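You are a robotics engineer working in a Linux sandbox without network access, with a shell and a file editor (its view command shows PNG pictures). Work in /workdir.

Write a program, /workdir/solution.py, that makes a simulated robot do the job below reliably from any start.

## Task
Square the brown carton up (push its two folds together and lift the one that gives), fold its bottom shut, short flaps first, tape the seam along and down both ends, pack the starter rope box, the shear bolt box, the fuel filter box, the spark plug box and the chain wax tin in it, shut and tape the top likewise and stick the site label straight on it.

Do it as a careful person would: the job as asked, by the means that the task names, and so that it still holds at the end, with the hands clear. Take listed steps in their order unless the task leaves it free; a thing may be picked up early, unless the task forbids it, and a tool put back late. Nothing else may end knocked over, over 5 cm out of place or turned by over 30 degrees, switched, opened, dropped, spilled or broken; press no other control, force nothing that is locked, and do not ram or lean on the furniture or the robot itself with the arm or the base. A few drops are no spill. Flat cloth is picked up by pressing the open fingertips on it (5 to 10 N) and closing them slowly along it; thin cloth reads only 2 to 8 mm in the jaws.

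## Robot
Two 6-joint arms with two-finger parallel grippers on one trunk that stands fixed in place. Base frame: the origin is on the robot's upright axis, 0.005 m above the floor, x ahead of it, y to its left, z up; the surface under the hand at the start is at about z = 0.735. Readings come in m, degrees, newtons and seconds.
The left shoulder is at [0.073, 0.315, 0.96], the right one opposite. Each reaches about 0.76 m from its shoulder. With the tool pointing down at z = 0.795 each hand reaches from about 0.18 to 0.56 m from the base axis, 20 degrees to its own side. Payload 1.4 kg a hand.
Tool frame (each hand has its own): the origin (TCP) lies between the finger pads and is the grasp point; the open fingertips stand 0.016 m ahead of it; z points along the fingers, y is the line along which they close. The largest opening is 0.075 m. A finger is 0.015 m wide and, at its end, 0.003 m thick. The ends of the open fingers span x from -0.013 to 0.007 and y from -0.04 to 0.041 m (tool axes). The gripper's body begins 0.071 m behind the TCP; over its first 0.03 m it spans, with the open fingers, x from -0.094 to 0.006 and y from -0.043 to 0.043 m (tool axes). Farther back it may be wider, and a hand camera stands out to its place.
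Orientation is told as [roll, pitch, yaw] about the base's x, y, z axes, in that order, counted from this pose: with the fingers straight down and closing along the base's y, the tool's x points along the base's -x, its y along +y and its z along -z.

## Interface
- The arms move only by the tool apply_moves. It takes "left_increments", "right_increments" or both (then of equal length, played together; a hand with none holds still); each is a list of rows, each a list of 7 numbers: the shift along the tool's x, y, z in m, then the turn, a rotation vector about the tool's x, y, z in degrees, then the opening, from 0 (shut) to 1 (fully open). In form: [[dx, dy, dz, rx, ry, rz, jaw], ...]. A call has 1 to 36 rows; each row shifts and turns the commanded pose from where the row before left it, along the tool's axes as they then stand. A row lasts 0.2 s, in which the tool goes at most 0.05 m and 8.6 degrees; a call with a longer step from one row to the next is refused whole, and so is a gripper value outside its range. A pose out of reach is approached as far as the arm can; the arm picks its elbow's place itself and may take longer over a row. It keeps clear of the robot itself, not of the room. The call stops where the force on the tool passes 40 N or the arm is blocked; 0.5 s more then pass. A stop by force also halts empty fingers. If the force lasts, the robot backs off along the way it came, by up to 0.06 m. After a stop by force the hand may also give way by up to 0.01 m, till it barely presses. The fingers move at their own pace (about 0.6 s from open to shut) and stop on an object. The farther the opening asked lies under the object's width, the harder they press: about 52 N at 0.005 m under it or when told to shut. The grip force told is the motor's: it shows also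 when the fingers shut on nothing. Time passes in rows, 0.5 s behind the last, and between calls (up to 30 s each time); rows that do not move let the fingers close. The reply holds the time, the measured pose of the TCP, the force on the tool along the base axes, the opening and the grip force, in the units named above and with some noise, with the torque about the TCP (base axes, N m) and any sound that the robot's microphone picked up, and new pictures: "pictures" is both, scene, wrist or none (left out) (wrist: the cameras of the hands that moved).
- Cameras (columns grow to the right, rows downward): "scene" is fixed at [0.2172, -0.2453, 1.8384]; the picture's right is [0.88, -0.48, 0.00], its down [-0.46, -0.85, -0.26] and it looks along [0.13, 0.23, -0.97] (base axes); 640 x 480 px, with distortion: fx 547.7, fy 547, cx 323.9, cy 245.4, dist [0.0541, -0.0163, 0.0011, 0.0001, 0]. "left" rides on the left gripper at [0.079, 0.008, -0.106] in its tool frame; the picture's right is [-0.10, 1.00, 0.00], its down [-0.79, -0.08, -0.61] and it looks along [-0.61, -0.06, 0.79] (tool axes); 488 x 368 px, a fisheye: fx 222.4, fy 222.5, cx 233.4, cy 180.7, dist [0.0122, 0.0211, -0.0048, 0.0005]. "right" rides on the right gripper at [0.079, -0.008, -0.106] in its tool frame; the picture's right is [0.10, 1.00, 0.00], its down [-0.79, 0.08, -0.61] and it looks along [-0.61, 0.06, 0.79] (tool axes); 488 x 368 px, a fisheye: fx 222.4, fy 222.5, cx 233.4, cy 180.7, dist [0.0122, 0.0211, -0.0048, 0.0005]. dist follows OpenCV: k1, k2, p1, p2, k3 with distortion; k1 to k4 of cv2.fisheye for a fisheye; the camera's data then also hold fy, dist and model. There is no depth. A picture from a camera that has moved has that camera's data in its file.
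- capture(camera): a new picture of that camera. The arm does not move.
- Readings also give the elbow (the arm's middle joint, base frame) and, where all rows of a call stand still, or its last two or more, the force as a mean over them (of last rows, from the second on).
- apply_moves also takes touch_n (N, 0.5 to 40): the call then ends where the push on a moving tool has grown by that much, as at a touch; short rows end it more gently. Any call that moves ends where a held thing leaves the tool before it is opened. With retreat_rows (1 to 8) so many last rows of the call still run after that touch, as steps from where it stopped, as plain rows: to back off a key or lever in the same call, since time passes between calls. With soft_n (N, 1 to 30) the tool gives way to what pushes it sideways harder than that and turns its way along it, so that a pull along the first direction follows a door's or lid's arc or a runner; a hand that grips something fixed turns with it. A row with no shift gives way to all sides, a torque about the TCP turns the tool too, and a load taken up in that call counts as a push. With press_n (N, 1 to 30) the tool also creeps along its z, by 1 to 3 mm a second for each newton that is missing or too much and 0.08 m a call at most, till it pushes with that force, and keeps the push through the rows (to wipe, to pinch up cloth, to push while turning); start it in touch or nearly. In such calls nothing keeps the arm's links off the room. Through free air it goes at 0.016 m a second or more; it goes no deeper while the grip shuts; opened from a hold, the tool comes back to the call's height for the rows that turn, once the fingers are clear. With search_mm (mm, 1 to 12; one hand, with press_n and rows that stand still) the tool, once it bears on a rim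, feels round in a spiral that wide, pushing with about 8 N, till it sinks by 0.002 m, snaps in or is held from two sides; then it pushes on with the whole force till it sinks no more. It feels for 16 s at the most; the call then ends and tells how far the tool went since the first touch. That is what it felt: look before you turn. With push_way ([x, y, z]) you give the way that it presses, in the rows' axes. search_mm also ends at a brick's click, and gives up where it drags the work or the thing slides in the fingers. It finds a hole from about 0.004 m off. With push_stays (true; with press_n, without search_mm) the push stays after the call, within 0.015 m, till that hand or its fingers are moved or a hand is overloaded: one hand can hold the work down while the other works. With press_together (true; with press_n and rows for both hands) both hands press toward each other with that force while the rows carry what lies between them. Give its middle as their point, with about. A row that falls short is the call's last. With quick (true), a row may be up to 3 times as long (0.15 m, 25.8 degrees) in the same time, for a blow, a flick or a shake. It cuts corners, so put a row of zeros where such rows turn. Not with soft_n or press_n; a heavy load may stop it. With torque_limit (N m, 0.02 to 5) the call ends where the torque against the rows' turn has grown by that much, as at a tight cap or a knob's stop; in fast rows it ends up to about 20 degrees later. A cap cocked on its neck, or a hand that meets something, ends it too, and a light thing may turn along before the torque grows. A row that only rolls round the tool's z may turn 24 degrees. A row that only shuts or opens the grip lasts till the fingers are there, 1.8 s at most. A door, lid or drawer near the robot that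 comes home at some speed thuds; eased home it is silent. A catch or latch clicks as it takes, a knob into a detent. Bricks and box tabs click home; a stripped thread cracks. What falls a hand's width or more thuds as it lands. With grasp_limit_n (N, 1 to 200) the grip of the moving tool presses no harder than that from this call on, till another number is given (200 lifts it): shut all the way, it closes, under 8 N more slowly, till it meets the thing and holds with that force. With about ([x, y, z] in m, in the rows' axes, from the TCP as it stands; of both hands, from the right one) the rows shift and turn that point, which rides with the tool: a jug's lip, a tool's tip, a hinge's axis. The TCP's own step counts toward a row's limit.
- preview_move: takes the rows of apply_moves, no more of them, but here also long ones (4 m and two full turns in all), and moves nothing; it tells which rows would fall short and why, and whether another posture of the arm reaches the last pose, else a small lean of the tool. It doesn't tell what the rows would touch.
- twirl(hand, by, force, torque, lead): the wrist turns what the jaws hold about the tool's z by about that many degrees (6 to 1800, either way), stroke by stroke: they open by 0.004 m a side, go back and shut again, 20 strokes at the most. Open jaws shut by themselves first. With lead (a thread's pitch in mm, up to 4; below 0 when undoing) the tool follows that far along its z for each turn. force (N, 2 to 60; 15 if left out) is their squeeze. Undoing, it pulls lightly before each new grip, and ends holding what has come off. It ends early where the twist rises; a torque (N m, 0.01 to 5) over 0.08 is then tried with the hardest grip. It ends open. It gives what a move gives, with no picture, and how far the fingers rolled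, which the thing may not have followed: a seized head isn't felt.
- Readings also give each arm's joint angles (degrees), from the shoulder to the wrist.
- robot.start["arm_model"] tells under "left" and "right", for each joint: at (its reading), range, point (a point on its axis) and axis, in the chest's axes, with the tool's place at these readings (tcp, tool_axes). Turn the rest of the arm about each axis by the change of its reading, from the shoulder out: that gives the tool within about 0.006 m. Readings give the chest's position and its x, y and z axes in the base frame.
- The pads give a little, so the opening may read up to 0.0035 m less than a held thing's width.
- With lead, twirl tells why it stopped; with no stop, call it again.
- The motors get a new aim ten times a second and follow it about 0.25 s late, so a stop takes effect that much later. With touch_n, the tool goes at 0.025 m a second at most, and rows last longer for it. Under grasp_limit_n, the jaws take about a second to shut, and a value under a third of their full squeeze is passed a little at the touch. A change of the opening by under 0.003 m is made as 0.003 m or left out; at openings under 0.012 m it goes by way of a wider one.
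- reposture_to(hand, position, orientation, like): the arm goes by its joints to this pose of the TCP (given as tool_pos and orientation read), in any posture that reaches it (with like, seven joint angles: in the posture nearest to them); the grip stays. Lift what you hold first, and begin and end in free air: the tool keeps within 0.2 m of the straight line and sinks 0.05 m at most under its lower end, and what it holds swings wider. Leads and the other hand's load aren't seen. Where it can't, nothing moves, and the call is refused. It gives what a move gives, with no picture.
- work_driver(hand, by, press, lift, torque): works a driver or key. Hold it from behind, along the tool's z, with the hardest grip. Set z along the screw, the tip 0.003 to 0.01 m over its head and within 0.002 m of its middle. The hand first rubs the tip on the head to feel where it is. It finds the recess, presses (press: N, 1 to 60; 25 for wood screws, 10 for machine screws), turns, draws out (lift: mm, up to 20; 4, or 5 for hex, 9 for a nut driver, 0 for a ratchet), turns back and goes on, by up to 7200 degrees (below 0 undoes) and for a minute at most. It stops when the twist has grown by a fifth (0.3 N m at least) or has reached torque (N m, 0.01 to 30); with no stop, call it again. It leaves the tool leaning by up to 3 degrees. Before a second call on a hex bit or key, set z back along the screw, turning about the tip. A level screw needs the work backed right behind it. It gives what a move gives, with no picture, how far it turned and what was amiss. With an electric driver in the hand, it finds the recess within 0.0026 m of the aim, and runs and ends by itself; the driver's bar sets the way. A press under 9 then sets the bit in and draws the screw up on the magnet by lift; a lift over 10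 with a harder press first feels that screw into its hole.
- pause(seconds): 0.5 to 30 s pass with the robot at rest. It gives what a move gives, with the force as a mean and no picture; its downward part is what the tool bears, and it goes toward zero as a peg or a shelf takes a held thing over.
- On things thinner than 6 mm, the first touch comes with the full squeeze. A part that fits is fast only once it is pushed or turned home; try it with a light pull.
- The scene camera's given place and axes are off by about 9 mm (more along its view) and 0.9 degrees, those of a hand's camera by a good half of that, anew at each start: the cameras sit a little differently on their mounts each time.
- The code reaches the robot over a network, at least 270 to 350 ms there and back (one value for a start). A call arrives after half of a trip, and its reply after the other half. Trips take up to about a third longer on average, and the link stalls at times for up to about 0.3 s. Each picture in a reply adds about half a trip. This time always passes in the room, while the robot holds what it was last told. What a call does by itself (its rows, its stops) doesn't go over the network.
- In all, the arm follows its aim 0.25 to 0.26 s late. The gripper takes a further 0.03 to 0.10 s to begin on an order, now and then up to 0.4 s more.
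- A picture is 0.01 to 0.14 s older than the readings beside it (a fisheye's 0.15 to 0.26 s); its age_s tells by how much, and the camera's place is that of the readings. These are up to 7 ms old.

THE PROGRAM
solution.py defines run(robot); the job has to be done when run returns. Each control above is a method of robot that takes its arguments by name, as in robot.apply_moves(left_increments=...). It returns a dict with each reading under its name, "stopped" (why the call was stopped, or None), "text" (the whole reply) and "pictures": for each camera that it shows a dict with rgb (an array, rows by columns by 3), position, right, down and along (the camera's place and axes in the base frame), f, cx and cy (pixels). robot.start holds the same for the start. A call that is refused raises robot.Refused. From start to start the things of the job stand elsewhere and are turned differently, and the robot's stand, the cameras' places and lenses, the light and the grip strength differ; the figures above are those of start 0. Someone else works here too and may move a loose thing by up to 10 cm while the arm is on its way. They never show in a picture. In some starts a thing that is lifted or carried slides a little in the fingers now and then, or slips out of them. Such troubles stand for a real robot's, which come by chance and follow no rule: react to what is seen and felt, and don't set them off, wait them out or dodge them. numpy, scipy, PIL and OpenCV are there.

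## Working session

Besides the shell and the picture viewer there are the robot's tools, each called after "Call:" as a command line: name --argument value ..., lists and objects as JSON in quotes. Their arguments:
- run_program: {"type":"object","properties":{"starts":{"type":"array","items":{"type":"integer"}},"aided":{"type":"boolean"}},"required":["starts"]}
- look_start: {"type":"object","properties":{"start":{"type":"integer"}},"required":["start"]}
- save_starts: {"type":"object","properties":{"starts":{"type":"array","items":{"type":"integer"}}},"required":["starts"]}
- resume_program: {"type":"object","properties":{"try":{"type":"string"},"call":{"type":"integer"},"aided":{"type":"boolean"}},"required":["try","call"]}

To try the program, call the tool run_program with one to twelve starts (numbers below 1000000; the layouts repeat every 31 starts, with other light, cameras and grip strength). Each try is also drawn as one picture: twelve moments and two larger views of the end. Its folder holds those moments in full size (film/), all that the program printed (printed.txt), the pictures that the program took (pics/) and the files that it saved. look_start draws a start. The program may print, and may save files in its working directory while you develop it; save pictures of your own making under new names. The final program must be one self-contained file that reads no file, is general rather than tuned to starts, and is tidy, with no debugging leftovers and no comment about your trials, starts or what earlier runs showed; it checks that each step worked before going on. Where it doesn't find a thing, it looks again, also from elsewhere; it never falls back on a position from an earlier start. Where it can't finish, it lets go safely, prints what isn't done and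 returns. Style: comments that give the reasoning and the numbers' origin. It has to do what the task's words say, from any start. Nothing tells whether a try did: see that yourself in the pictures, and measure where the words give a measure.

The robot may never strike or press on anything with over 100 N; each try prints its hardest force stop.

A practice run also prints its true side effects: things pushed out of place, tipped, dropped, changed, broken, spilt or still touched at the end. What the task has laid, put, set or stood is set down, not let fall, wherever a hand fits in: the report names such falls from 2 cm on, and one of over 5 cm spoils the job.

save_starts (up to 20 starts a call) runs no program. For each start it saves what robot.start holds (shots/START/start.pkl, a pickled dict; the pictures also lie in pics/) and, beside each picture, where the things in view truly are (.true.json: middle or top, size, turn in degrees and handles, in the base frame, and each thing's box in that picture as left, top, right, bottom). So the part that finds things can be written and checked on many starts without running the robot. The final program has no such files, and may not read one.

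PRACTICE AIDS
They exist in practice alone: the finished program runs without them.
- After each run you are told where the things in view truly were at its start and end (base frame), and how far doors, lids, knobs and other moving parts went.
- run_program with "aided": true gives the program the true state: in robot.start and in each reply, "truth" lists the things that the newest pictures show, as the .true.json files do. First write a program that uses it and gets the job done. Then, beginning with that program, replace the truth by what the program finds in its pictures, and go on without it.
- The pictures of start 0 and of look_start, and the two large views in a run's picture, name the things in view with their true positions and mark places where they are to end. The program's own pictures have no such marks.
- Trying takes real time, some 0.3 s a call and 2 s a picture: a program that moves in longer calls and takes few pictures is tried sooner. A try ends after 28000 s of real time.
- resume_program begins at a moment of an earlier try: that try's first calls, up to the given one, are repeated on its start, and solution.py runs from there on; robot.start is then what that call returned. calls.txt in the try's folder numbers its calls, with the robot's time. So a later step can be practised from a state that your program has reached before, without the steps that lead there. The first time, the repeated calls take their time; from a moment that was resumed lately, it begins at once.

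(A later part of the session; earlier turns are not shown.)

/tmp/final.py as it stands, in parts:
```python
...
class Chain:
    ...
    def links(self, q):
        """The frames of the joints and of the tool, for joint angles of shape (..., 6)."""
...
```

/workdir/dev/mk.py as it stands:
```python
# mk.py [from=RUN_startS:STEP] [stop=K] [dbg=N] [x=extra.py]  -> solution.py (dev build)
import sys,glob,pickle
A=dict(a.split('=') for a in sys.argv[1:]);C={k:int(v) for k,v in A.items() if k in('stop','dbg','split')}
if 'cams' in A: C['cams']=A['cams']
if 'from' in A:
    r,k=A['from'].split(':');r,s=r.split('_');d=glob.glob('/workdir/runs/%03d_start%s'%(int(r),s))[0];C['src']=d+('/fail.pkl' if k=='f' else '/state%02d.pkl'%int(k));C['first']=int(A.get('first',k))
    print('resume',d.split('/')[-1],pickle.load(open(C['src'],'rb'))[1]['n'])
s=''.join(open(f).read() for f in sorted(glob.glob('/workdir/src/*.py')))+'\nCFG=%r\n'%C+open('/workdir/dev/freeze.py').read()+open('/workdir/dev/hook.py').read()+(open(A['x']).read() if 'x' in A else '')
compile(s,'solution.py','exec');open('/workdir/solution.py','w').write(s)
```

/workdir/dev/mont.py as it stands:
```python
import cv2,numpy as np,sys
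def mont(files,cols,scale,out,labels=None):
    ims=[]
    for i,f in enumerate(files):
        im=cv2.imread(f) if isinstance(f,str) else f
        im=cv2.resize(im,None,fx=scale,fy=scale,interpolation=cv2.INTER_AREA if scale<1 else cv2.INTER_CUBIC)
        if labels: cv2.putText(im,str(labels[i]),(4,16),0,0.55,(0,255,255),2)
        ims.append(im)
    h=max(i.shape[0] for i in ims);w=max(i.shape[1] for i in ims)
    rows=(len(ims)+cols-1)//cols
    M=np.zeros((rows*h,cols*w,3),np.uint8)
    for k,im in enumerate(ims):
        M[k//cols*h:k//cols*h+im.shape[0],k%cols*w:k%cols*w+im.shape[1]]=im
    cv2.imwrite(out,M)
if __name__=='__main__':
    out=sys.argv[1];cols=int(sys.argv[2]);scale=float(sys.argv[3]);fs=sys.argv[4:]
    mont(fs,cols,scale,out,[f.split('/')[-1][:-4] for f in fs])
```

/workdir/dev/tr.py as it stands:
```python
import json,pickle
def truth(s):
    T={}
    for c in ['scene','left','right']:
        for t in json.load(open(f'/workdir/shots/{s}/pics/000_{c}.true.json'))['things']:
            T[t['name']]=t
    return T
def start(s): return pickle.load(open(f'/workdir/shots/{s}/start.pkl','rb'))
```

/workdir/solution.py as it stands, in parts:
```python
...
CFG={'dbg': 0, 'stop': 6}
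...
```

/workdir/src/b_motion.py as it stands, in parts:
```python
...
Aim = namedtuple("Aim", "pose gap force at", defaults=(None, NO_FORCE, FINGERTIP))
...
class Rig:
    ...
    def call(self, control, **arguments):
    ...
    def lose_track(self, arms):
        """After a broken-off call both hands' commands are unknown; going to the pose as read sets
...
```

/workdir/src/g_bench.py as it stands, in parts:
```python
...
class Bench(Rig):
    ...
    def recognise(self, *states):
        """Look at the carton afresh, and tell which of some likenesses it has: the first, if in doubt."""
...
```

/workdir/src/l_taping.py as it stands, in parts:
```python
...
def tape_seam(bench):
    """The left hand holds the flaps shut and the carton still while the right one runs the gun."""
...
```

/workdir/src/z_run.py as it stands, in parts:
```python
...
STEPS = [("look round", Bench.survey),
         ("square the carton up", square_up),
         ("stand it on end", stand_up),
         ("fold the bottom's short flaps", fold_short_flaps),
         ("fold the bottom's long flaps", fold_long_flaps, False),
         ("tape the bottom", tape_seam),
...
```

```bash
cd /workdir; cat > /tmp/x.py <<'E'
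def f2(b):
    b.call('pause',seconds=0.5)
    for a in b.arms: a.aim=Aim(a.links(a.read_joints)[-1], 0 if a is b.right else a.gap)
    b.lose_track(b.arms)
    b.recognise(b.carton)
    CFG['split']=1;CFG['dbg']=0
    g=gauge
    def g2(*a):
        g(*a);CFG['dbg']=1
    globals()['gauge']=g2
    CFG['split']=0
    m=b.move
    def mv(paths,**k):
        CFG['split']=1 if (b.right in paths and k.get('speed')==0.045) else 0
        return m(paths,**k)
    b.move=lambda paths,speed=.12,**k: mv(paths,speed=speed,**k)
    tape_seam(b)
STEPS[5]=('t',f2)
def persist(step,b,*a): step(b,*a)
E
python3 dev/mk.py from=176_240:6 first=5 stop=6 dbg=0 x=/tmp/x.py; sed -n 1,200p src/b_motion.py | grep -n "def \|class "
```

```text
resume 176_start240 141
25:class Arm(Chain):
28:    def __init__(self, name, reply):
41:    def read(self, reply):
48:    def strain(self, q, aim):
58:    def joints(self):
63:    def pose(self):
67:    def tip(self):
71:    def miss(self):
75:    def command_for(self, aim):
88:    def increment(self, command, gap):
93:    def stopped_among(self, gaps):
99:def off(aim, way, force=NO_FORCE):
104:def touching(frame, place, attitude, point=FINGERTIP, force=NO_FORCE, gap=0.0):
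110:def blend(a, b, share):
117:def rows_needed(a, b, step, swing):
122:def in_step(paths, speed, rest):
135:def within_limits(rows):
146:def eased(routes):
158:class Rig:
161:    def __init__(self, robot):
165:    def call(self, control, **arguments):
174:    def move(self, paths, speed=0.12, rest=0, **options):
194:    def lose_track(self, arms):
```

Call:
resume_program --try "169_start240" --call 131 --aided true

```text
start 240: the program ran to its end; ended at 593 s after 84 calls; force stops 0; side effects: sp gun is still touched; picture: runs/177_start240/film.png
truly, at the start (base frame, m): brown carton middle [0.483, 0.14, 0.737], turned -73.0 degrees; starter rope box middle [0.429, 0.503, 0.747], turned -89.0 degrees; brown carton inside top [0.441, 0.127, 0.813], turned -73.0 degrees; shear bolt box middle [0.327, 0.407, 0.75], turned -21.0 degrees; fuel filter box middle [0.315, 0.534, 0.754], turned 159.0 degrees; spark plug box middle [0.45, 0.334, 0.748], turned 94.0 degrees; chain wax tin middle [0.453, -0.39, 0.752], turned 28.0 degrees; site label middle [0.569, 0.393, 0.81], turned -75.0 degrees; brown carton back bottom flap middle [0.441, -0.029, 0.746], turned to 0.0 degrees (shut 90.0, open 0.0); brown carton front bottom flap middle [0.398, 0.114, 0.737], turned to 0.0 degrees (shut 90.0, open 0.0); brown carton left bottom flap middle [0.392, 0.149, 0.743], turned to 0.0 degrees (shut 90.0, open 0.0); brown carton back wall middle [0.526, -0.004, 0.746], turned to 178.0 degrees (shut 90.0, open 0.0); brown carton left wall middle [0.473, 0.173, 0.743], turned to 2.0 degrees (shut 90.0, open 0.0); brown carton back top flap middle [0.611, 0.021, 0.746], turned to 0.0 degrees (shut 90.0, open 0.0); red tape gun middle [0.554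, -0.216, 0.764], turned 21.0 degrees; brown carton front top flap middle [0.568, 0.165, 0.737], turned to 0.0 degrees (shut 90.0, open 0.0)
truly, at the end (base frame, m): brown carton middle [0.421, 0.019, 0.861], turned -164.0 degrees; starter rope box middle [0.429, 0.503, 0.747], turned -89.0 degrees; brown carton inside top [0.443, -0.055, 0.906], turned -164.0 degrees; shear bolt box middle [0.327, 0.407, 0.75], turned -21.0 degrees; fuel filter box middle [0.315, 0.534, 0.754], turned 159.0 degrees; spark plug box middle [0.358, 0.608, 0.748], turned -170.0 degrees; chain wax tin middle [0.453, -0.39, 0.752], turned 28.0 degrees; site label middle [0.569, 0.393, 0.81], turned -75.0 degrees; red tape gun middle [0.297, -0.169, 1.126], turned -4.0 degrees; brown carton front bottom flap middle [0.432, -0.018, 0.912], turned to 90.6 degrees (shut 90.0, open 0.0); brown carton right bottom flap middle [0.374, -0.074, 0.903], turned to 97.0 degrees (shut 90.0, open 0.0); brown carton left bottom flap middle [0.516, -0.034, 0.904], turned to 95.3 degrees (shut 90.0, open 0.0); brown carton back bottom flap middle [0.458, -0.091, 0.912], turned to 90.3 degrees (shut 90.0, open 0.0); brown carton right wall middle [0.338, -0.086, 0.861], turned to 91.7 degrees (shut 90.0, open 0.0); brown carton left wall middle [0.553, -0.023, 0.861], turned to 91.7 degrees (shut 90.0, open 0.0); brown carton back wall middle [0.469, -0.127, 0.861], turned to 88.3 degrees (shut 90.0, open 0.0)
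truly, parts that move: brown carton back bottom flap turns from 90 (shut) to 0 (open) degrees: 0 at the start, -8.1 to 90.5 on the way, 90.3 at the end; brown carton front bottom flap turns from 90 (shut) to 0 (open) degrees: 0 at the start, -1.5 to 90.6 on the way, 90.6 at the end; brown carton left bottom flap turns from 90 (shut) to 0 (open) degrees: 0 at the start, 0 to 159.9 on the way, 95.3 at the end; brown carton back wall turns from 90 (shut) to 0 (open) degrees: 178 at the start, 45 to 178 on the way, 88.3 at the end; brown carton left wall turns from 90 (shut) to 0 (open) degrees: 2 at the start, 2 to 135 on the way, 91.7 at the end; brown carton back top flap turns from 90 (shut) to 0 (open) degrees: 0 at the start, 0 to 1.7 on the way, 0.5 at the end; brown carton front top flap turns from 90 (shut) to 0 (open) degrees: 0 at the start, -3.9 to 2.7 on the way, -0.9 at the end; brown carton left top flap turns from 90 (shut) to 0 (open) degrees: 0 at the start, 0 to 0 on the way, 0 at the end
FAIL the tape has not run from end to end in one piece
```

```bash
cd /workdir; cut -c1-190 runs/177_start240/log.txt; cat /tmp/dall.txt | tail -35
```

```text
== 5 t #141 t=0 cpu=0
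  became 0.9657
  fit #146 carton  [ 0.432 -0.047] [15 91 90 90 90 90] m0.95 691 d[0 0 0] bbf=90 fbf=90 lbf=95 lw=91 rbf=94 brown=[0.417, 0.025] -164
  fit #148 carton  [ 0.434 -0.046] [16 91 90 90 90 90] m0.79 1005 d[2 0 1] bbf=90 fbf=90 lbf=95 lw=91 rbf=94 brown=[0.417, 0.025] -164
  gauge #149 tape gun [-0.777 -0.869  0.445] 0.8901 187.5 False
   shut (15, 48, 11) |l e[-9  5 -2] 2d F[-1  1 23] g35 bbf=90 fbf=90 lbf=95 rbf=94 brown=[0.42, 0.019] -164
  > 1/6 #152 t=467 |l e[-9  5 -2] 2d F[ 0  0 24] g35 |r e[-4 -1 -1] 1d F[-4  0 -7] g21 bbf=90 fbf=90 lbf=95 rbf=94 brown=[0.42, 0.019] -164
  > 2/6 #154 t=472 |l e[-9  5 -2] 2d F[-1  1 23] g35 |r e[-3  2  2] 0d F[-4 -1 -6] g21 bbf=90 fbf=90 lbf=95 rbf=94 brown=[0.42, 0.019] -164
  > 3/6 #156 t=475 |l e[-9  5 -2] 2d F[-1  1 23] g35 |r e[-4  0 -2] 1d F[-3 -1 -4] g21 bbf=90 fbf=90 lbf=95 rbf=94 brown=[0.42, 0.019] -164
  > 4/6 #158 t=478 |l e[-9  5 -2] 2d F[-1  2 23] g35 |r e[8 2 1] 1d F[-1  0 -4] g21 bbf=90 fbf=90 lbf=95 rbf=94 brown=[0.42, 0.019] -164
  > 5/6 #160 t=481 |l e[-9  5 -2] 2d F[-3  1 24] g35 |r e[5 1 0] 1d F[ 4  2 -5] g21 bbf=90 fbf=90 lbf=95 rbf=95 brown=[0.42, 0.019] -164
  > 6/6 #162 t=483 |l e[-9  5 -2] 2d F[-2  1 25] g35 |r e[5 1 0] 1d F[ 4  1 -4] g21 bbf=90 fbf=90 lbf=95 rbf=95 brown=[0.42, 0.019] -164
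   start 1 False |r e[5 1 0] 1d F[ 4  1 -4] g21 =95 brown=[0.42, 0.019] -164
  > 1/4 #164 t=486 |l e[-9  5 -2] 2d F[-1  1 24] g35 |r e[ 0  0 -3] 0d F[ 2  0 -6] g21 bbf=90 fbf=90 lbf=95 rbf=95 brown=[0.42, 0.019] -164
  > 2/4 #166 t=489 |l e[-9  5 -2] 2d F[-2  2 23] g35 |r e[-1  3 -4] 1d F[10  2 -3] g21 bbf=90 fbf=90 lbf=95 rbf=95 brown=[0.42, 0.019] -164
  > 3/4 #168 t=492 |l e[-9  5 -1] 2d F[ 0  1 24] g35 |r e[3 1 1] 1d F[-5  0 -6] g21 bbf=90 fbf=90 lbf=95 rbf=95 brown=[0.42, 0.019] -164
  > 4/4 #170 t=496 |l e[-9  5 -2] 2d F[-1  1 24] g35 |r e[-2 -2 -6] 1d F[ 6  1 -2] g21 bbf=90 fbf=90 lbf=95 rbf=96 brown=[0.42, 0.019] -164
   far_wall 2 False |r e[-2 -2 -6] 1d F[ 6  1 -2] g21 =96 brown=[0.42, 0.019] -164
  > 1/4 #172 t=498 |l e[-9  5 -2] 2d F[-1  1 24] g35 |r e[-2 -1 -4] 1d F[ 4  1 -2] g21 bbf=90 fbf=90 ftf=-3 rbf=96 brown=[0.42, 0.019] -164
  > 2/4 #174 t=501 |l e[-9  5 -2] 2d F[-1  0 25] g35 |r e[-1 -1 -2] 1d F[ 5  1 -2] g21 bbf=90 fbf=90 ftf=-3 rbf=96 brown=[0.42, 0.019] -164
  > 3/4 #176 t=504 |l e[-9  5 -2] 2d F[-1  1 23] g35 |r e[ 0  2 -2] 0d F[1 0 3] g21 bbf=90 fbf=90 ftf=-3 rbf=96 brown=[0.42, 0.019] -164
  > 4/4 #178 t=506 |l e[-9  5 -2] 2d F[ 0  1 24] g35 |r e[ 0  2 -2] 0d F[2 1 2] g21 bbf=90 fbf=90 ftf=-3 rbf=96 brown=[0.42, 0.019] -164
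   onto_top 1 False |r e[ 0  2 -2] 0d F[2 1 2] g21 =96 brown=[0.42, 0.019] -164
  > 1/2 #180 t=509 |l e[-8  5 -2] 2d F[-1  0 23] g35 |r e[12  6  0] 2d F[2 1 7] g21 bbf=90 fbf=90 ftf=-3 rbf=96 brown=[0.42, 0.019] -164
  > 2/2 #182 t=512 |l e[-8  5 -2] 2d F[ 0  1 24] g35 |r e[3 1 1] 1d F[-3  0 -6] g21 bbf=90 fbf=90 ftf=-3 rbf=97 brown=[0.42, 0.019] -164
   first_part 0 False |r e[3 1 1] 1d F[-3  0 -6] g21 =97 brown=[0.42, 0.019] -164
  > 1/2 #185 t=521 |l e[-1  0 -1] 0d F[-3  1 -1] g0 |r e[1 4 1] 1d F[3 1 8] g21 bbf=90 fbf=90 lw=91 rbf=97 brown=[0.421, 0.019] -164
  > 2/2 #187 t=529 |l e[-1  0 -1] 0d F[-3  1 -1] g0 |r e[0 2 2] 1d F[1 0 6] g21 bbf=90 fbf=90 lbf=95 lw=91 rbf=97 brown=[0.421, 0.019] -164
   along 1 True |r e[0 2 2] 1d F[1 0 6] g21 97 brown=[0.421, 0.019] -164
  > 1/2 #190 t=536 |l e[ 0  2 -1] 1d F[ 0  1 22] g0 |r e[1 2 3] 1d F[1 0 4] g21 bbf=90 fbf=90 lbf=95 lw=91 rbf=97 brown=[0.421, 0.019] -164
  > 2/2 #192 t=539 |l e[ 0  2 -1] 1d F[-1  2 23] g0 |r e[1 0 3] 1d F[ 0  1 -6] g21 bbf=90 fbf=90 lbf=95 lw=91 rbf=97 brown=[0.421, 0.019] -164
   to_edge 0 False |r e[1 0 3] 1d F[ 0  1 -6] g21 97 brown=[0.421, 0.019] -164
  > 1/4 #194 t=542 |l e[ 0  2 -1] 1d F[ 0  1 23] g0 |r e[-2 -2  0] 0d F[-1  2 -6] g21 bbf=90 fbf=90 lbf=95 lw=91 rbf=97 brown=[0.421, 0.019] -164
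  > 2/4 #196 t=546 |l e[ 0  2 -1] 1d F[ 0  1 22] g0 |r e[-4 -3 -4] 1d F[ 0  1 -3] g21 bbf=90 fbf=90 lbf=95 lw=91 rbf=97 brown=[0.421, 0.019] -164
  > 3/4 #198 t=548 |l e[ 0  2 -1] 1d F[-1  1 22] g0 |r e[-1 -3 -2] 1d F[-1 -1 -3] g21 bbf=90 fbf=90 lbf=95 lw=91 rbf=97 brown=[0.421, 0.019] -164
  > 4/4 #200 t=551 |l e[ 0  2 -1] 1d F[ 0  0 22] g0 |r e[-1 -3 -2] 1d F[ 0 -2 -3] g21 bbf=90 fbf=90 lbf=95 lw=91 rbf=97 brown=[0.421, 0.019] -164
   round_edge 1 False |r e[-1 -3 -2] 1d F[ 0 -2 -3] g21 97 brown=[0.421, 0.019] -164
  > 1/3 #202 t=553 |l e[ 0  2 -1] 1d F[ 0  0 22] g0 |r e[ 1 -2 -3] 0d F[-6 -1 -6] g21 bbf=90 fbf=90 lbf=95 lw=91 rbf=97 brown=[0.421, 0.019] -164
  > 2/3 #204 t=557 |l e[ 0  2 -1] 1d F[ 0  1 22] g0 |r e[ 0 -1  0] 0d F[-5 -1 -2] g21 bbf=90 fbf=90 lbf=95 lw=91 rbf=97 brown=[0.421, 0.019] -164
  > 3/3 #206 t=559 |l e[ 0  2 -1] 1d F[ 0  0 23] g0 |r e[ 0 -1  0] 0d F[-4 -1 -2] g21 bbf=90 fbf=90 lbf=95 lw=91 rbf=97 brown=[0.421, 0.019] -164
   near_wall 1 False |r e[ 0 -1  0] 0d F[-4 -1 -2] g21 97 brown=[0.421, 0.019] -164
  > 1/2 #208 t=562 |l e[ 0  2 -1] 1d F[ 0  0 22] g0 |r e[ 1 -1  3] 0d F[-6  0 -1] g21 bbf=90 fbf=90 lbf=95 lw=91 rbf=97 brown=[0.421, 0.019] -164
  > 2/2 #210 t=564 |l e[ 0  2 -1] 1d F[ 0  0 22] g0 |r e[ 1 -1  3] 0d F[-5 -1 -2] g21 bbf=90 fbf=90 lbf=95 lw=91 rbf=97 brown=[0.421, 0.019] -164
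   tab_end 0 False |r e[ 1 -1  3] 0d F[-5 -1 -2] g21 97 brown=[0.421, 0.019] -164
  > 1/2 #212 t=568 |l e[ 1  2 -1] 1d F[ 0  0 22] g0 |r e[-3  3  3] 1d F[-10  -3  -4] g21 bbf=90 fbf=90 lbf=95 lw=91 rbf=97 brown=[0.421, 0.019] -164
  > 2/2 #214 t=571 |l e[ 1  2 -1] 1d F[-1  0 24] g0 |r e[-6 12 15] 3d F[-9 -3 -1] g21 bbf=90 fbf=90 lbf=95 lw=91 brown=[0.421, 0.019] -164
   cut 0 True |r e[-6 12 15] 3d F[-9 -3 -1] g21 91 brown=[0.421, 0.019] -164
  > 1/3 #216 t=574 |l e[ 0  2 -1] 1d F[ 2  1 22] g0 |r e[-16   9   5] 4d F[-3  0 -3] g21 bbf=90 fbf=90 lbf=95 lw=91 rbf=97 brown=[0.421, 0.019] -164
  > 2/3 #218 t=577 |l e[ 0  2 -1] 1d F[ 0  1 23] g0 |r e[-5  6  5] 2d F[ 2 -1 -4] g21 bbf=90 fbf=90 lbf=95 lw=91 rbf=97 brown=[0.421, 0.019] -164
  > 3/3 #220 t=581 |l e[ 0  2 -1] 1d F[ 0  0 22] g0 |r e[ 0 -1  0] 0d F[ 1  1 -5] g21 bbf=90 fbf=90 lbf=95 lw=91 rbf=97 brown=[0.421, 0.019] -164
   away 0 False |r e[ 0 -1  0] 0d F[ 1  1 -5] g21 97 brown=[0.421, 0.019] -164
  fit #224 carton  [ 0.438 -0.054] [17 91 90 90 90 90] m0.78 764 d[ 4 -7  1] bbf=90 fbf=90 lbf=95 lw=91 rbf=97 brown=[0.421, 0.019] -164
  seam [90 86 83 79 77 77 77 73 66 59 56]
  FAILED #224 the tape has not run from end to end in one piece
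tape_seam:2615 <- f2:3020 <- persist:3022 <- run:2988
  > fail #225 t=592 |l e[-1 -1 -1] 0d F[ 0  1 -1] g0 |r e[-1 -1  5] 1d F[ 1  1 -4] g21 bbf=90 fbf=90 lbf=95 lw=91 rbf=97 brown=[0.421, 0.019] -164
0: p:rope p:gun   calls 243 secs 872  
1: p:rope d:filter   calls 131 secs 464  FAIL 10 pack the fuel filter box there is no room to reach the fuel filter box needed:46 <- <lambda>:192 <- reach_for:264 <- get_at:191 <- take_for:207 <- pack:62 <- <lam
2: p:filter p:gun   calls 255 secs 904 7:24s  
3: p:gun p:filter   calls 247 secs 899 2:22s  
4: p:gun   calls 237 secs 878  
5: p:plug p:gun r:rope   calls 261 secs 917 2:20s 7:22s  
6: p:filter p:plug   calls 243 secs 885 2:21s  
7: p:filter   calls 236 secs 861  
8: p:gun p:plug   calls 244 secs 880  
9: p:gun p:plug p:bolt p:plug d:rope r:rope   calls 268 secs 922 2:25s  
10: p:filter p:gun r:gun   calls 252 secs 895 1:20s  
11: p:filter p:plug   calls 241 secs 858  
12: p:filter   calls 237 secs 867  
13: p:plug p:rope p:plug p:plug d:bolt r:filter   calls 278 secs 945 2:27s  
14: p:plug p:gun   calls 28 secs 71  FAIL 2 stand it on end the left arm finds no free way route:155 <- route:154 <- route:154 <- travel:173 <- approach:224 <- reach_for:265 <- reach_for_carton:281 <- tip_ov
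15: p:filter p:plug   calls 245 secs 880  
16: p:filter p:gun   calls 255 secs 908  
17: p:filter p:gun   calls 243 secs 885 2:20s  
18: p:gun p:filter   calls 255 secs 887  
19: p:filter p:gun   calls 243 secs 885  
20: p:filter   calls 238 secs 866  
21: p:plug r:bolt   calls 245 secs 878  
22: p:filter p:gun   calls 245 secs 884 1:20s  
23: p:plug p:gun   calls 249 secs 897  
24: p:filter p:plug   calls 257 secs 910  
25: p:gun   calls 235 secs 854 1:20s  
26: p:plug p:gun   calls 243 secs 879 2:20s  
27: p:gun p:plug   calls 263 secs 912 2:52s 7:20s  
28: p:filter p:gun   calls 247 secs 901 2:27s  
29: p:filter   calls 239 secs 872 2:34s  
30: p:filter   calls 236 secs 874  
```

```bash
cd /workdir; cat /tmp/dry_old/1.txt /tmp/dry_old/14.txt; echo; cat /tmp/dry/1.txt /tmp/dry/14.txt; grep -l FAIL /tmp/dry_old/*; ls -la /tmp/dry_old | head -5; cat src/g_bench.py
```

```text
# 1
        slide [-0.    -0.025  8.   ]
        park starter rope box
        slide [-0.  0.  0.]
        draw fuel filter box
FAIL 10 pack the fuel filter box there is no room to reach the fuel filter box needed:46 <- <lambda>:185 <- reach_for:264 <- get_at:184 <- take_for:200 <- pack:61 <- <lambda>:49
1:6s(0.48 -0.02 -84) 2:5s(0.44 -0.02 -96) 3:3s 4:4s(0.46 -0.08 -167) 5:2s 6:1s 7:8s(0.46 0.00 168) 8:6s(0.44 0.00 90) 9:3s calls 131 secs 466
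# 14
        slide [0. 0. 0.]
        park spark plug box
        park tape gun
        park tape gun
        regrasp fuel filter box
1:9s(0.48 0.14 -67) 2:15s(0.42 0.10 -72) 3:3s 4:13s(0.50 -0.10 5) 5:2s 6:1s 7:15s(0.48 0.05 18) 8:10s(0.46 0.05 89) 9:3s 10:7s(0.46 0.08 78) 11:2s 12:6s(0.46 -0.07 108) 13:2s 14:5s(0.48 -0.08 12) 15:1s 16:4s(0.46 0.08 0) 17:2s 18:1s 19:0s calls 291 secs 987

# 1
        slide [-0.    -0.025  8.   ]
        park starter rope box
        slide [-0.  0.  0.]
        draw fuel filter box
FAIL 10 pack the fuel filter box there is no room to reach the fuel filter box needed:46 <- <lambda>:192 <- reach_for:264 <- get_at:191 <- take_for:207 <- pack:62 <- <lambda>:44
1:8s(0.48 -0.02 -84) 2:7s(0.44 -0.02 -96) 3:4s 4:6s(0.46 -0.08 -167) 5:2s 6:1s 7:10s(0.46 0.00 168) 8:8s(0.44 0.00 90) 9:4s calls 131 secs 464
# 14
        slide [0. 0. 0.]
        park spark plug box
        park tape gun
FAIL 2 stand it on end the left arm finds no free way route:155 <- route:154 <- route:154 <- travel:173 <- approach:224 <- reach_for:265 <- reach_for_carton:281 <- tip_over:199 <- stand_up:9
1:12s(0.48 0.14 -67) calls 28 secs 71
/tmp/dry_old/1.txt
total 192
drwxr-xr-x  2 agent agent  4096 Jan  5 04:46 .
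drwxrwxrwt 21 root  root   4096 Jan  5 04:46 ..
-rw-r--r--  1 agent agent   344 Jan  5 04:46 0.txt
-rw-r--r--  1 agent agent   448 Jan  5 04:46 1.txt


# ---------------------------------------------------------------- looking and finding ways

# Paths, grasps and places are offered as (cost, option) pairs. A cost is a mere preference, told as
# the clearance in metres that is worth giving up to avoid that option.
AMPLE = 0.015  # more clearance than this is no better: a hand gets within about 5 mm of its aim
Choice = namedtuple("Choice", "score room option")


def clearance(arm, path, blocks):
    frames = arm.links(arm.joints_for(np.array([aim.pose for aim in path]))[0])
    return distance_to(blocks, arm_balls(frames, arm.gap, arm.load)).min()


def room(arm, path, blocks, load=None):
    """The least clearance along a path of aims; a degree from a joint's stop counts as 1.5 mm.
    Only the fingers and what they hold may touch the table."""
    q, margin = arm.joints_for(np.array([aim.pose for aim in path]))
    if margin.min() < 0:
        return -1.0
    frames = arm.links(q)
    gap = max(arm.gap if aim.gap is None else aim.gap for aim in path)
    spare = min(0.0015 * margin.min(), (body_balls(frames) @ [0, 0, 1, -1]).min() + 0.005,
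                distance_to(blocks, arm_balls(frames, gap, load or arm.load)).min())
    # For a push the hand is sent farther than it gets, and the robot refuses that near its chest.
    sent = [at + GIVE * arm.torques(links, apply(aim.pose, aim.at), aim.force)
            for at, links, aim in zip(q, frames, path) if spare > 0 and norm(aim.force) > 6]
    return min(spare, distance_to(CHEST, body_balls(arm.links(sent))).min()) if sent else spare


def rate(options, room_for):
    """Of (cost, option) pairs, the one with the most room beyond its cost."""
    chosen = Choice(-1.0, -1.0, None)
    for cost, option in sorted(options, key=lambda pair: pair[0]):
        if AMPLE - cost <= chosen.score:
            break
        spare = min(room_for(option), AMPLE)
        if spare > 0 and spare - cost > chosen.score:
            chosen = Choice(spare - cost, spare, option)
    return chosen


def needed(option, what):
    if option is None:
        raise Failed(f"there is no room to {what}")
    return option


def choose(options, room_for, what):
    return needed(rate(options, room_for).option, what)


def best_path(arm, options, blocks, load=None):
    return rate(options, lambda path: room(arm, path, blocks, load)).option


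def best_room(arm, options, blocks, load=None):
    return rate(options, lambda path: room(arm, path, blocks, load)).room


def choose_path(arm, options, blocks, what):
    return needed(best_path(arm, options, blocks), what)


def swept_by(arm, path, load=None):
    return [each for aim in path for each in
            arm_blocks(arm.links(arm.joints_for(aim.pose)[0]), aim.gap or 0, load or arm.load)]


def carried(change, path):
    """A path that has gone along with a thing's change of pose."""
    return [aim._replace(pose=change @ aim.pose, force=change[:3, :3] @ aim.force) for aim in path]


class Bench(Rig):
    """The robot at its table, with all that lies on it."""

    def __init__(self, robot):
        super().__init__(robot)
        self.table = None
        self.leaflet = Thing("leaflet", "white", LEAFLET_SHEET, LEAFLET_BOXES, range(-30, 31, 10))
        self.carton = Carton()
        self.gun = Gun()
        self.label = Thing("label", "white", LABEL_SHEET, FEEDER_BOXES, range(-60, 61, 10),
                           FEEDER_HEIGHT)
        self.label_place = None  # on the carton's top, once it is laid
        self.goods = [Good(name, *looks) for name, looks in GOODS.items()]
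        self.things = [self.leaflet, self.carton, self.gun, self.label, *self.goods]
        self.loose = [*self.goods, self.gun]
        for thing in self.things:  # the leaflet stands behind them all
            thing.neighbours = [other for other in self.things[1:] if other is not thing]
        self.dice = np.random.default_rng(0)

    def obstacles(self, *but):
        return CHEST + [each for thing in self.things if thing not in but for each in thing.blocks()]

    def fixtures(self):
        """What has to stay where it is."""
        return self.obstacles(self.carton, *self.loose)

    def other(self, arm):
        return self.arms[arm is self.left]

    def other_arm(self, arm, aim=None):
        """The other arm, where it is or at an aim, with the distance that the robot keeps from it."""
        return [(at, half + 0.015) for at, half in swept_by(self.other(arm), [aim or self.other(arm).aim])]

    def on_table(self, points):
        """How far points are inside the table's rim."""
        inside = np.asarray(points)[..., :2] - self.table[:2, 3]
        return (TABLE_HALF - np.abs(inside @ self.table[:2, :2])).min(-1)

    def route(self, arm, goal, blocks, berth=0.03):
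        """Joint angles that lead to an aim round the blocks: the shortest way through poses
        scattered above the straight one, of which only as many legs are checked as need be."""
        gap = max(arm.gap, goal.gap or 0)
        ends = np.array([arm.aim.pose, goal.pose])
        q = arm.joints_for(ends)[0]
        near = q[0] + (q[1] - q[0]) * self.dice.uniform(-0.1, 1.1, (300, 1)) + self.dice.normal(0, 12, (300, 6))
        near[:, 1:3] -= self.dice.uniform(0, 30, (300, 2))  # shoulder and elbow raise the hand
        near = np.vstack([near, *(q - lift * np.eye(6)[1] for lift in (10, 20, 30))])
        exits = [*np.outer((0.04, 0.08, 0.14, 0.2), Z), *itertools.product((-0.04, 0, 0.04), (-0.04, 0.04), [0.04])]
        nodes, margin = arm.joints_for(np.vstack([*(shift(*way) @ ends for way in exits), arm.links(near)[:, -1]]))
        nodes = np.vstack([q, nodes[margin > 6]])

        def free_space(joints):
            table = block(-2, 2, -2, 2, -1, 0)
            return distance_to([*blocks, table], arm_balls(arm.links(joints), gap, arm.load))

        # A swing gives things a wide berth, except near its ends where they are closer.
        spare = free_space(q)

        def clear(joints):
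            least = np.minimum(spare - 0.003 + berth / 60 * norm(joints[:, None] - q), berth).min(1)
            return free_space(joints) >= least

        nodes = nodes[clear(nodes)]
        cost, checked = norm((nodes[:, None] - nodes) * SWEEP) + 10, set()
        while len(checked) < 300:
            before, chain = dijkstra(cost, indices=0, return_predecessors=True)[1], [1]
            while chain[0] > 0:
                chain.insert(0, before[chain[0]])
            if chain[0] < 0:
                break
            legs = [leg for leg in zip(chain, chain[1:]) if leg not in checked]
            if not legs:
                return nodes[chain[1:]]
            a, b = legs[0]
            checked.add((a, b))
            if not clear(np.linspace(nodes[a], nodes[b], int(cost[a, b] / 4))).all():
                cost[a, b] = cost[b, a] = np.inf
        if berth > 0.01:
            return self.route(arm, goal, blocks, berth / 2)
        raise Failed(f"the {arm.name} arm finds no free way")

    def travel(self, goals):
        """Take arms through free air to their aims: together if they stay apart, else in turn."""
        for arm, goal in goals.items():
            if goal.gap is not None:
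                if arm.load.thing:
                    raise Failed(f"the {arm.name} hand is not free")
                arm.aim = arm.aim._replace(gap=goal.gap)
        if len(goals) == 2:
            ways = eased({arm: self.route(arm, goals[arm], self.obstacles()) for arm in goals})
            left, right = (arm.links(ways[arm]) for arm in self.arms)
            if all(distance_to(arm_blocks(a, OPENING, self.left.load),
                               arm_balls(b, OPENING, self.right.load)) > 0.04
                   for a, b in zip(left, right)):
                self.swing(ways)
                return
        for arm in sorted(goals, key=lambda arm: -room(arm, [goals[arm]], self.other_arm(arm))):
            self.swing(eased({arm: self.route(arm, goals[arm], self.obstacles() + self.other_arm(arm))}))

    def withdraw(self):
        """Take hands that touch something back into free air; off a flap they draw back lengthwise."""
        for arm in self.arms:
            ways = [((back + up + 2 * out) / 100,
                     [Aim(shift(0, out * arm.side, up) @ arm.pose @ shift(z=-back) @ turn(Y, -pitch))])
                    for back, up, pitch in ((0, 0, 0), (0, 0.06, 0), (0.06, 0, 0), (0.05, 0.04, 0),
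                                            (0.05, 0.1, 10), (0.05, 0.15, 20)) for out in (0, 0.05)]
            on_flap = not arm.load.blocks and arm.gap > arm.aim.gap + 0.0015
            path = (best_path(arm, ways[4 * on_flap:], self.obstacles() + self.other_arm(arm))
                    or best_path(arm, ways[2 + 2 * on_flap:], CHEST) or ways[0][1])
            with contextlib.suppress(Failed):  # then it stays as far as it has got
                if on_flap:
                    self.move({arm: [Aim(arm.pose, max(arm.gap, 0.03))]}, rest=2)
                self.move({arm: path}, speed=0.06)

    def free_arms(self):
        return [arm for arm in self.arms if not arm.load.blocks]

    def viewpoint(self, arm, point, distance, blocks, aside=0.0):
        """A pose from which a hand's camera, on its own side of a point, looks down at it."""
        way = np.degrees(np.arctan2(*(point - arm.shoulder[:3, 3])[1::-1])) - arm.side * (15 + aside)
        options = []
        for yaw, pitch, further in itertools.product(range(-40, 41, 20), (-10, 5, 20, 35, 50),
                                                     (1, 0.8, 1.2, 1.5)):
            # The middle of what the fingers leave of the picture is 20 degrees off their line.
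            pose = (hand(point, way + yaw, pitch) @ turn(Y, -20) @ shift(z=-distance * further)
                    @ turn(Y, 20) @ shift(*FINGERTIP - arm.mount[:3, 3]))
            options.append(((abs(yaw) + abs(pitch - 25)) / 4000 + abs(further - 1) / 50, Aim(pose)))
        return rate(options, lambda aim: room(arm, [aim], blocks) - 0.015).option

    def views_of(self, point, arms, distance=0.36, aside=0.0):
        goals = {}
        for arm in arms:
            # An arm that stays, or whose pose is chosen already, is in the way of this one.
            beside = self.other_arm(arm, *goals.values()) if goals or len(arms) == 1 else []
            goals[arm] = self.viewpoint(arm, point, distance, self.obstacles() + beside, aside) or arm.aim
        self.travel(goals)
        return self.look(arms)

    def approach(self, paths, watched=False):
        """Bring hands to the start of their paths. An idle arm that is in the way or is to watch
        goes first, if it can to where it sees the carton."""
        for arm, path in paths.items():
            idle, swept = self.other(arm), swept_by(arm, path)
            if idle not in paths and (watched or clearance(idle, [idle.aim], swept) < 0.05):
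                blocks = self.obstacles() + self.other_arm(idle) + [(at, half + 0.05) for at, half in swept]
                aims = (self.viewpoint(idle, point, 0.36, blocks, 15)
                        for point in np.linspace(self.carton.body[:3, 3], [0.5, 0.45 * idle.side, 0], 4))
                self.travel({idle: next(filter(None, aims), idle.aim)})
        self.travel({arm: path[0] for arm, path in paths.items()})

    def free_for(self, thing):
        """The cells of the ground plan on which to look for a thing: the gun and the leaflet have
        the colours of several others."""
        cells = np.dstack([GROUND, np.zeros(GROUND.shape) + 0.01])[:, :, None]
        alike = [each for other in (self.gun, self.leaflet) if other is not thing
                 for each in other.blocks()]
        borne = distance_to(self.label.blocks(), cells) < 0.02 if thing.floor else self.on_table(GROUND) > -0.03
        return borne & (distance_to(alike, cells) > 0)

    def seen_in(self, thing, views):
        """Whether the views show a thing, where it was or elsewhere; its pose is then set."""
        return (thing.pose is not None and thing.refit(views)
                or thing.accept(thing.best_fit(views, self.free_for(thing))))

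    def find(self, thing, views=()):
        """Locate a thing in the views at hand; failing that, look at it, and then all round."""
        if views and self.seen_in(thing, views):
            return
        self.withdraw()
        arms = self.free_arms()
        if thing.pose is not None:
            middle = apply(thing.pose, thing.faces.mean((0, 1)))
            nearest = min(arms, key=lambda arm: norm(arm.shoulder[:3, 3] - middle))
            for distance, aside in ((0.38, 0), (0.45, -25)):
                views = self.views_of(middle, arms if thing is self.carton else [nearest], distance, aside)
                if self.seen_in(thing, views):
                    return
        views = []
        for arm in arms:
            for x, y in ((0.45, 0.05), (0.6, 0.3), (0.55, 0.55), (0.35, 0.45)):
                views += self.views_of(np.array([x, y * arm.side, 0]), [arm], 0.4, -15)
        if not self.seen_in(thing, views):
            raise Failed(f"the {thing.name} is nowhere to be seen")

    def reach_for(self, thing, plan):
        """Bring hands to the start of the paths that plan() gives, and return these paths as they
        have to run for where the thing is seen from there: it may have been moved meanwhile."""
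        for _ in range(4):
            paths, before = plan(), thing.pose
            self.approach(paths, thing is self.carton)
            views = self.look(self.arms if thing is self.carton else list(paths))
            in_sight = thing.refit(views)
            if not in_sight:
                self.find(thing, views)
            if about_the_same(before, thing.pose):
                paths = {arm: carried(thing.pose @ inv(before), path) for arm, path in paths.items()}
                if not in_sight:
                    self.approach(paths)
                return paths
            if norm(change_of(before, thing.pose)[:3]) > 0.03:
                break
        raise Failed(f"the {thing.name} is not where the hands expect it")

    def reach_for_carton(self, options, what, arms=None):
        """The same at the carton, for each hand by the best of its options(arm)."""
        return self.reach_for(self.carton, lambda: {
            arm: choose_path(arm, options(arm), self.obstacles(self.carton), what) for arm in arms or self.arms})

    def recognise(self, *states):
        """Look at the carton afresh, and tell which of some likenesses it has: the first, if in doubt."""
        carton = self.carton
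        carton.become(states[0])
        views = self.views_of(carton.body[:3, 3], self.free_arms())
        fits = [state.best_fit(views, self.free_for(carton)) for state in states]
        best = np.argmax([found.match - 0.02 * k for k, found in enumerate(fits)])
        LOG('  became', *[found.match for found in fits])
        carton.become(states[best])
        if fits[best].match > 0.45:
            carton.take(fits[best].values)
        self.find(carton, views)
        return best

    def survey(self):
        """Look all round, calibrate arms and cameras, and find the table and all that is on it."""
        views = []
        for q in SURVEY:
            self.swing(eased({arm: [q] for arm in self.arms}), gap=0)
            views += self.look()
        points = calibrate(views, self.arms)
        for arm in self.arms:
            arm.grey = balance([view for view in views if view.arm is arm])
        _, x, y, yaw = likely_places(from_above(views, "table", 0), TABLE_TOP, range(-24, 25, 3))[0]
        top = fit(views, lambda v: {"table": apply(nudge(v), TABLE_TOP)}, [x, y, 0, 0, 0, yaw],
                  [0.05, 0.05, 0.01, 1, 1, 3], FROM_AFAR)
        if top.match < 0.4:
            raise Failed("the table's rim is not to be seen")
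        self.table = placed(*top.values[:2], 0, top.values[5])
        for arm in self.arms:
            arm.shoulder = self.table @ inv(nudge(top.values)) @ arm.shoulder
            arm.aim = arm.aim._replace(pose=arm.pose)
        for view in views:
            view.place()
        # Nothing on the table but the leaflet is higher than the feeder.
        high = points[(self.on_table(points) > 0) & (np.abs(points[:, 2] - 0.18) < 0.09)]
        self.leaflet.pose = placed(*np.median(high, axis=0)[:2], 0, yaw) @ shift(-0.09, -0.02)
        for _ in range(3):
            self.leaflet.take(self.leaflet.fit_at(views, *self.leaflet.pose[:2, 3],
                                                  yaw_of(self.leaflet.pose)).values)
        for thing in [thing for thing in self.things[1:] if not self.seen_in(thing, views)]:
            self.find(thing)
        for thing in self.loose:
            thing.arm = self.left if (inv(self.table) @ thing.pose)[1, 3] > 0 else self.right
        self.gun.arm = self.right
```

```bash
cd /workdir; cat dev/dry.py; cat dev/env.py
```

```text
# dry.py BENCH|RUN_START:K [last]  : dry run of STEPS
exec(open('/workdir/dev/env.py').read())
import traceback
V=os.environ.get('V')
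def LOG(*a):
    if V or a[0].strip() in('park','regrasp','slide','draw'): print('     ',*a)
for src in sys.argv[1].split(','):
    k0=int(src.split(':')[1]) if ':' in src else 1
    b=watch(dry(state(src.split(':')[0],k0) if ':' in src else fake_bench(int(src))));out=[];print('#',src);G.n=0
    for k,(n,f,*a) in list(enumerate(STEPS))[k0:int(sys.argv[2]) if len(sys.argv)>2 else 99]:
        t=time.time();p=b.carton.pose
        try: f(b,*a)
        except Failed as e:
            print('FAIL',k,n,e,' <- '.join('%s:%d'%(x.name,x.lineno) for x in traceback.extract_tb(e.__traceback__)[:0:-1]));freeze(b,'/tmp/dryfail.pkl');cv2.imwrite('/workdir/v/a.png',topview(b));break
        out.append('%d:%.0fs'%(k,time.time()-t)+('' if np.allclose(p,b.carton.pose) else '(%.2f %.2f %d)'%(*b.carton.pose[:2,3],yaw_of(b.carton.pose))))
        if V: print(out[-1])
    print(' '.join(out),'calls',G.n,'secs',b.rows//5,flush=True)
# exec'd by offline scripts: loads src + helpers
import sys,glob,pickle,time,os,json
sys.path.insert(0,'/workdir/dev')
for _f in sorted(glob.glob('/workdir/src/*.py')): exec(compile(open(_f).read(),_f,'exec'))
from tr import truth,start
from mont import mont
np.set_printoptions(precision=3,suppress=True,linewidth=200)
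def load_survey(s,cal=True):
    d=glob.glob('/workdir/runs/042_start%d'%s)[0];st,A=pickle.load(open(d+'/survey.pkl','rb'));arms={}
    for n,a in A.items():
        arms[n]=Arm(n,start(s));arms[n].__dict__.update({k:x for k,x in a.items() if k!='shoulder'})
    views=[]
    for x in st:
        v=View.__new__(View);v.__dict__.update(x);v.arm=arms[x['arm']];v.states={arms[n]:q for n,q in x['states'].items()};v.loads={};views.append(v)
    arms=list(arms.values())
    if cal:
        for a,(z,m,sh,cl) in zip(arms,pickle.load(open(d+'/cal.pkl','rb'))): a.zero_error=z;a.mount=m;a.shoulder=shift(*sh-.74*Z);a.cloud=cl-.74*Z
    for v in views: v.place()
    for a in arms: a.grey=balance([v for v in views if v.arm is a])
    return views,arms,d
def drawpoly(im,v,P,col,k=1,closed=True):
    P=np.asarray(P,float);Q=np.vstack([np.linspace(a,b,8) for a,b in zip(P,np.roll(P,-1,0))]);uv=v.pixels(apply(inv(v.pose),Q))
    cv2.polylines(im,[np.int32(((uv+.5)*k-.5)*16)],True,col,1,cv2.LINE_AA,4)
def big(v,k): return cv2.resize(v.rgb[...,::-1],None,fx=k,fy=k,interpolation=cv2.INTER_CUBIC)

def outline(im,v,faces,col=(255,0,255)):
    cv2.drawContours(im,cv2.findContours(silhouette(v,faces),cv2.RETR_LIST,cv2.CHAIN_APPROX_NONE)[0],-1,col,1)
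class FakeRobot:
    class Refused(Exception): pass
    def __init__(s,n): s.start=start(n)
def replay_survey(s):
    views,arms,d=load_survey(s,False);b=Bench(FakeRobot(s));b.left,b.right=b.arms=arms;it=iter(views)
    for v in views:v.maps={}
    b.swing=lambda *a,**k:None;b.look=lambda *a:[next(it),next(it)]
    b.survey();del b.swing,b.look;return b,views
def fake_bench(s):
    f='/workdir/dev/benches/%d.pkl'%s
    if os.path.exists(f):
        b=Bench(FakeRobot(s));thaw(b,f);return b
    b=Bench(FakeRobot(s));T=truth(s);z0=[t for t in T.values() if 'box' in t['name']][0]['foot_top_z'][0]
    for a in b.arms: a.shoulder=Chain(a.side,z0).shoulder;a.aim=Aim(a.links(SURVEY[-1])[-1],0);a.gap=0
    I=T['brown carton inside'];b.carton.pose=placed(*I['top'][:2],0,I['yaw'])@shift(.075,.045)
    for t in b.things[2:]:
        n=[k for k in T if k.endswith(t.name)]
        if n: t.pose=placed(*T[n[0]]['centre'][:2],t.height,T[n[0]]['yaw']+90*(t is b.label))
    return b
exec(open('/workdir/dev/freeze.py').read())
def LOG(*a): pass
def DBG(*a): pass
def STATE(*a): return ""
CFG={}
def dry(b,verbose=False):
    "make a bench run without a robot: moves succeed at once, things are where expected"
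    global gauge,fit,coloured,colours_across
    b.rows=0
    for t in b.loose:
        if t.arm is None: t.arm=b.right if t is b.gun or t.round else b.left
    def call(control,**k):
        b.rows+=max([len(v) for n,v in k.items() if n.endswith('increments')]+[0])+4;G.n+=1
        for a in b.arms:
            q=a.joints_for(shift(*.02*unit(a.aim.force)*(norm(a.aim.force)>18))@a.aim.pose)[0];a.read_joints=q-a.zero_error-a.strain(q,a.aim)[1]
            if a.aim.gap>0 or not a.load.blocks: a.gap=a.aim.gap
            if 'grasp_limit_n' in k and a.name+'_increments' in k and a.aim.gap==0:
                t=min([t for t in b.things if t.pose is not None],key=lambda t:distance_to(t.blocks(),np.r_[a.tip,0][None]));a.gap=getattr(t,'width',.003)
        return {'stopped':None,'heard':''}
    def move(paths,speed=.12,rest=0,**k):
        r=Rig.move(b,paths,speed,rest,**k);G.n-=1;b.rows-=4;call('',**k,**{a.name+'_increments':[] for a in paths});f=sys._getframe(1)
        return dict(r,heard='rip rip'+' snap'*('cut' in (f.f_locals.get('part'),f.f_back.f_locals.get('part'))))
    b.move=move;b.call=call;b.look=lambda *a:[None]
    Thing.refit=lambda *a,**k:True;Thing.best_fit=lambda t,*a:Fit(np.r_[t.pose[:2,3],yaw_of(t.pose),getattr(t,'corner',0),getattr(t,'flaps',np.zeros(8))[:4]],1,999,1);gauge=lambda *a:None;coloured=lambda *a:-1;colours_across=lambda v,t,l,o:np.array([[[0,0,abs(y)*20]]*2 for y in o]);fit=lambda *a:Fit(np.zeros(4),1,999,0)
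    return b
def load_views(run,*ns,state=None):
    d=glob.glob('/workdir/runs/%03d_start%s'%tuple(map(int,run.split('_'))))[0];b=Bench(FakeRobot(0));thaw(b,d+'/'+state+'.pkl' if state else sorted(glob.glob(d+'/state*.pkl'))[-1]);arms={a.name:a for a in b.arms};out=[]
    for n in ns:
        for f in sorted(glob.glob(d+'/views/%03d_[lr]*.pkl'%n)):
            x=pickle.load(open(f,'rb'));v=View.__new__(View);v.__dict__.update(x);v.arm=arms[x['arm']];v.states={arms[k]:q for k,q in x['states'].items()};v.loads={arms[k]:Load(None,*q) for k,q in x.get('loads',{}).items()};v.place();out.append(v)
    return b,out
def topview(b,extra=(),k=330):
    im=np.full((int(.95*k),int(1.6*k),3),40,np.uint8)
    def px(P): P=np.asarray(P);return np.int32(np.c_[(.85-P[:,1])*k,(.95-P[:,0])*k])
    def hull(bl): return cv2.convexHull(px(apply(bl[0],np.array(list(itertools.product((-1,1),repeat=3)))*bl[1])))
    if b.table is not None: cv2.fillPoly(im,[px(apply(b.table,TABLE_TOP[0]))],(110,110,110))
    C=dict(white=(230,230,230),card=(100,150,190),gun=(60,60,220),blue=(255,80,0),red=(0,0,255),green=(0,200,0),yellow=(0,230,230),orange=(0,130,255))
    for t in b.things:
        for bl in t.blocks(): cv2.fillPoly(im,[hull(bl)],C[t.colour])
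    for bl in list(extra)+CHEST: cv2.polylines(im,[hull(bl)],True,(255,0,255),1)
    return im
def state(run,k):
    d=glob.glob('/workdir/runs/%03d_start%s'%tuple(map(int,run.split('_'))))[0];b=Bench(FakeRobot(0));thaw(b,d+('/state%02d.pkl'%k if k!='f' else '/fail.pkl'));return b
def watch(b):
    "dry bench that prints the least distance between the arms in two-handed moves"
    m=b.move
    def mv(paths,speed=.12,**k):
        if speed<.2 and max(map(len,paths.values()))>1:
            P={a:paths.get(a,[a.aim]) for a in b.arms};n=max(map(len,P.values()));d=[]
            for i in range(n):
                l,r=(P[a][min(i,len(P[a])-1)] for a in b.arms);A,B=(arm_balls(a.links(a.joints_for(x.pose)[0]),x.gap or 0,a.load) for a,x in zip(b.arms,(l,r)))
                d.append((norm(A[:,None,:3]-B[:,:3])-A[:,3:]-B[:,3]).min())
            if min(d)<.005: print('   arms apart',np.round(np.array(d)*1e3).astype(int))
        return m(paths,speed,**k)
    b.move=mv;return b
def TRUE(*a): return ""
class G: n=0;seen={};truth={}
def INSIDE(*a): return ""
def apart(b,l,r,ld=Load(),who=False):
    A,B=(arm_balls(a.links(a.joints_for(x.pose)[0]),x.gap or 0,L) for a,x,L in zip(b.arms,(l,r),(Load(),ld)));D=norm(A[:,None,:3]-B[:,:3])-A[:,3:]-B[:,3]
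    i,j=np.unravel_index(D.argmin(),D.shape)
    return (int(D.min()*1e3),A[i,3],B[j,3]) if who else int(D.min()*1e3)
def scene_px(p,P):
    R=np.array([p['right'],p['down'],p['along']]);q=(np.asarray(P,float)-p['position'])@R.T;u=q[...,:2]/q[...,2:];r=np.minimum((u**2).sum(-1,keepdims=True),1)
    return u*(1+p['dist'][0]*r+p['dist'][1]*r*r)*[p['f'],p['fy']]+[p['cx'],p['cy']]
def scene_overlay(s,b):
    p=start(s)['pictures']['scene'];im=np.ascontiguousarray(p['rgb'][...,::-1]);z=(.96-b.left.shoulder[2,3])*Z
    for F in (apply(b.table,TABLE_TOP),apply(b.leaflet.pose,LEAFLET_SHEET)): cv2.polylines(im,[np.int32(scene_px(p,rims(F)[0]+z))],True,(255,0,255),2)
    return im
def sent(a,x):
    q=a.joints_for(x.pose)[0];return x._replace(pose=a.links(q+GIVE*a.torques(a.links(q),apply(x.pose,x.at),x.force))[-1])
def pic_views(b,run,n):
    "views rebuilt from the pictures of an unaided run; b from an aided run of the same start"
    import json
    d='/workdir/runs/%03d_start%s/pics/'%tuple(map(int,run.split('_')));P={}
    for a in b.arms:
        f=d+'%03d_%s'%(n,a.name)
        if os.path.exists(f+'.png'):
            p=json.load(open(f+'.json'));p['rgb']=cv2.imread(f+'.png')[...,::-1];P[a]=p
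            m0=Arm(a.name,start(0)).mount
            a.read_joints=Chain(a.side).joints_for(camera_pose(p)@inv(m0))[0];a.aim=Aim(a.links(a.read_joints)[-1],.04);a.aim=Aim(a.pose,.04);a.gap=.04
    return [View(p,a,b.arms) for a,p in P.items()]
```

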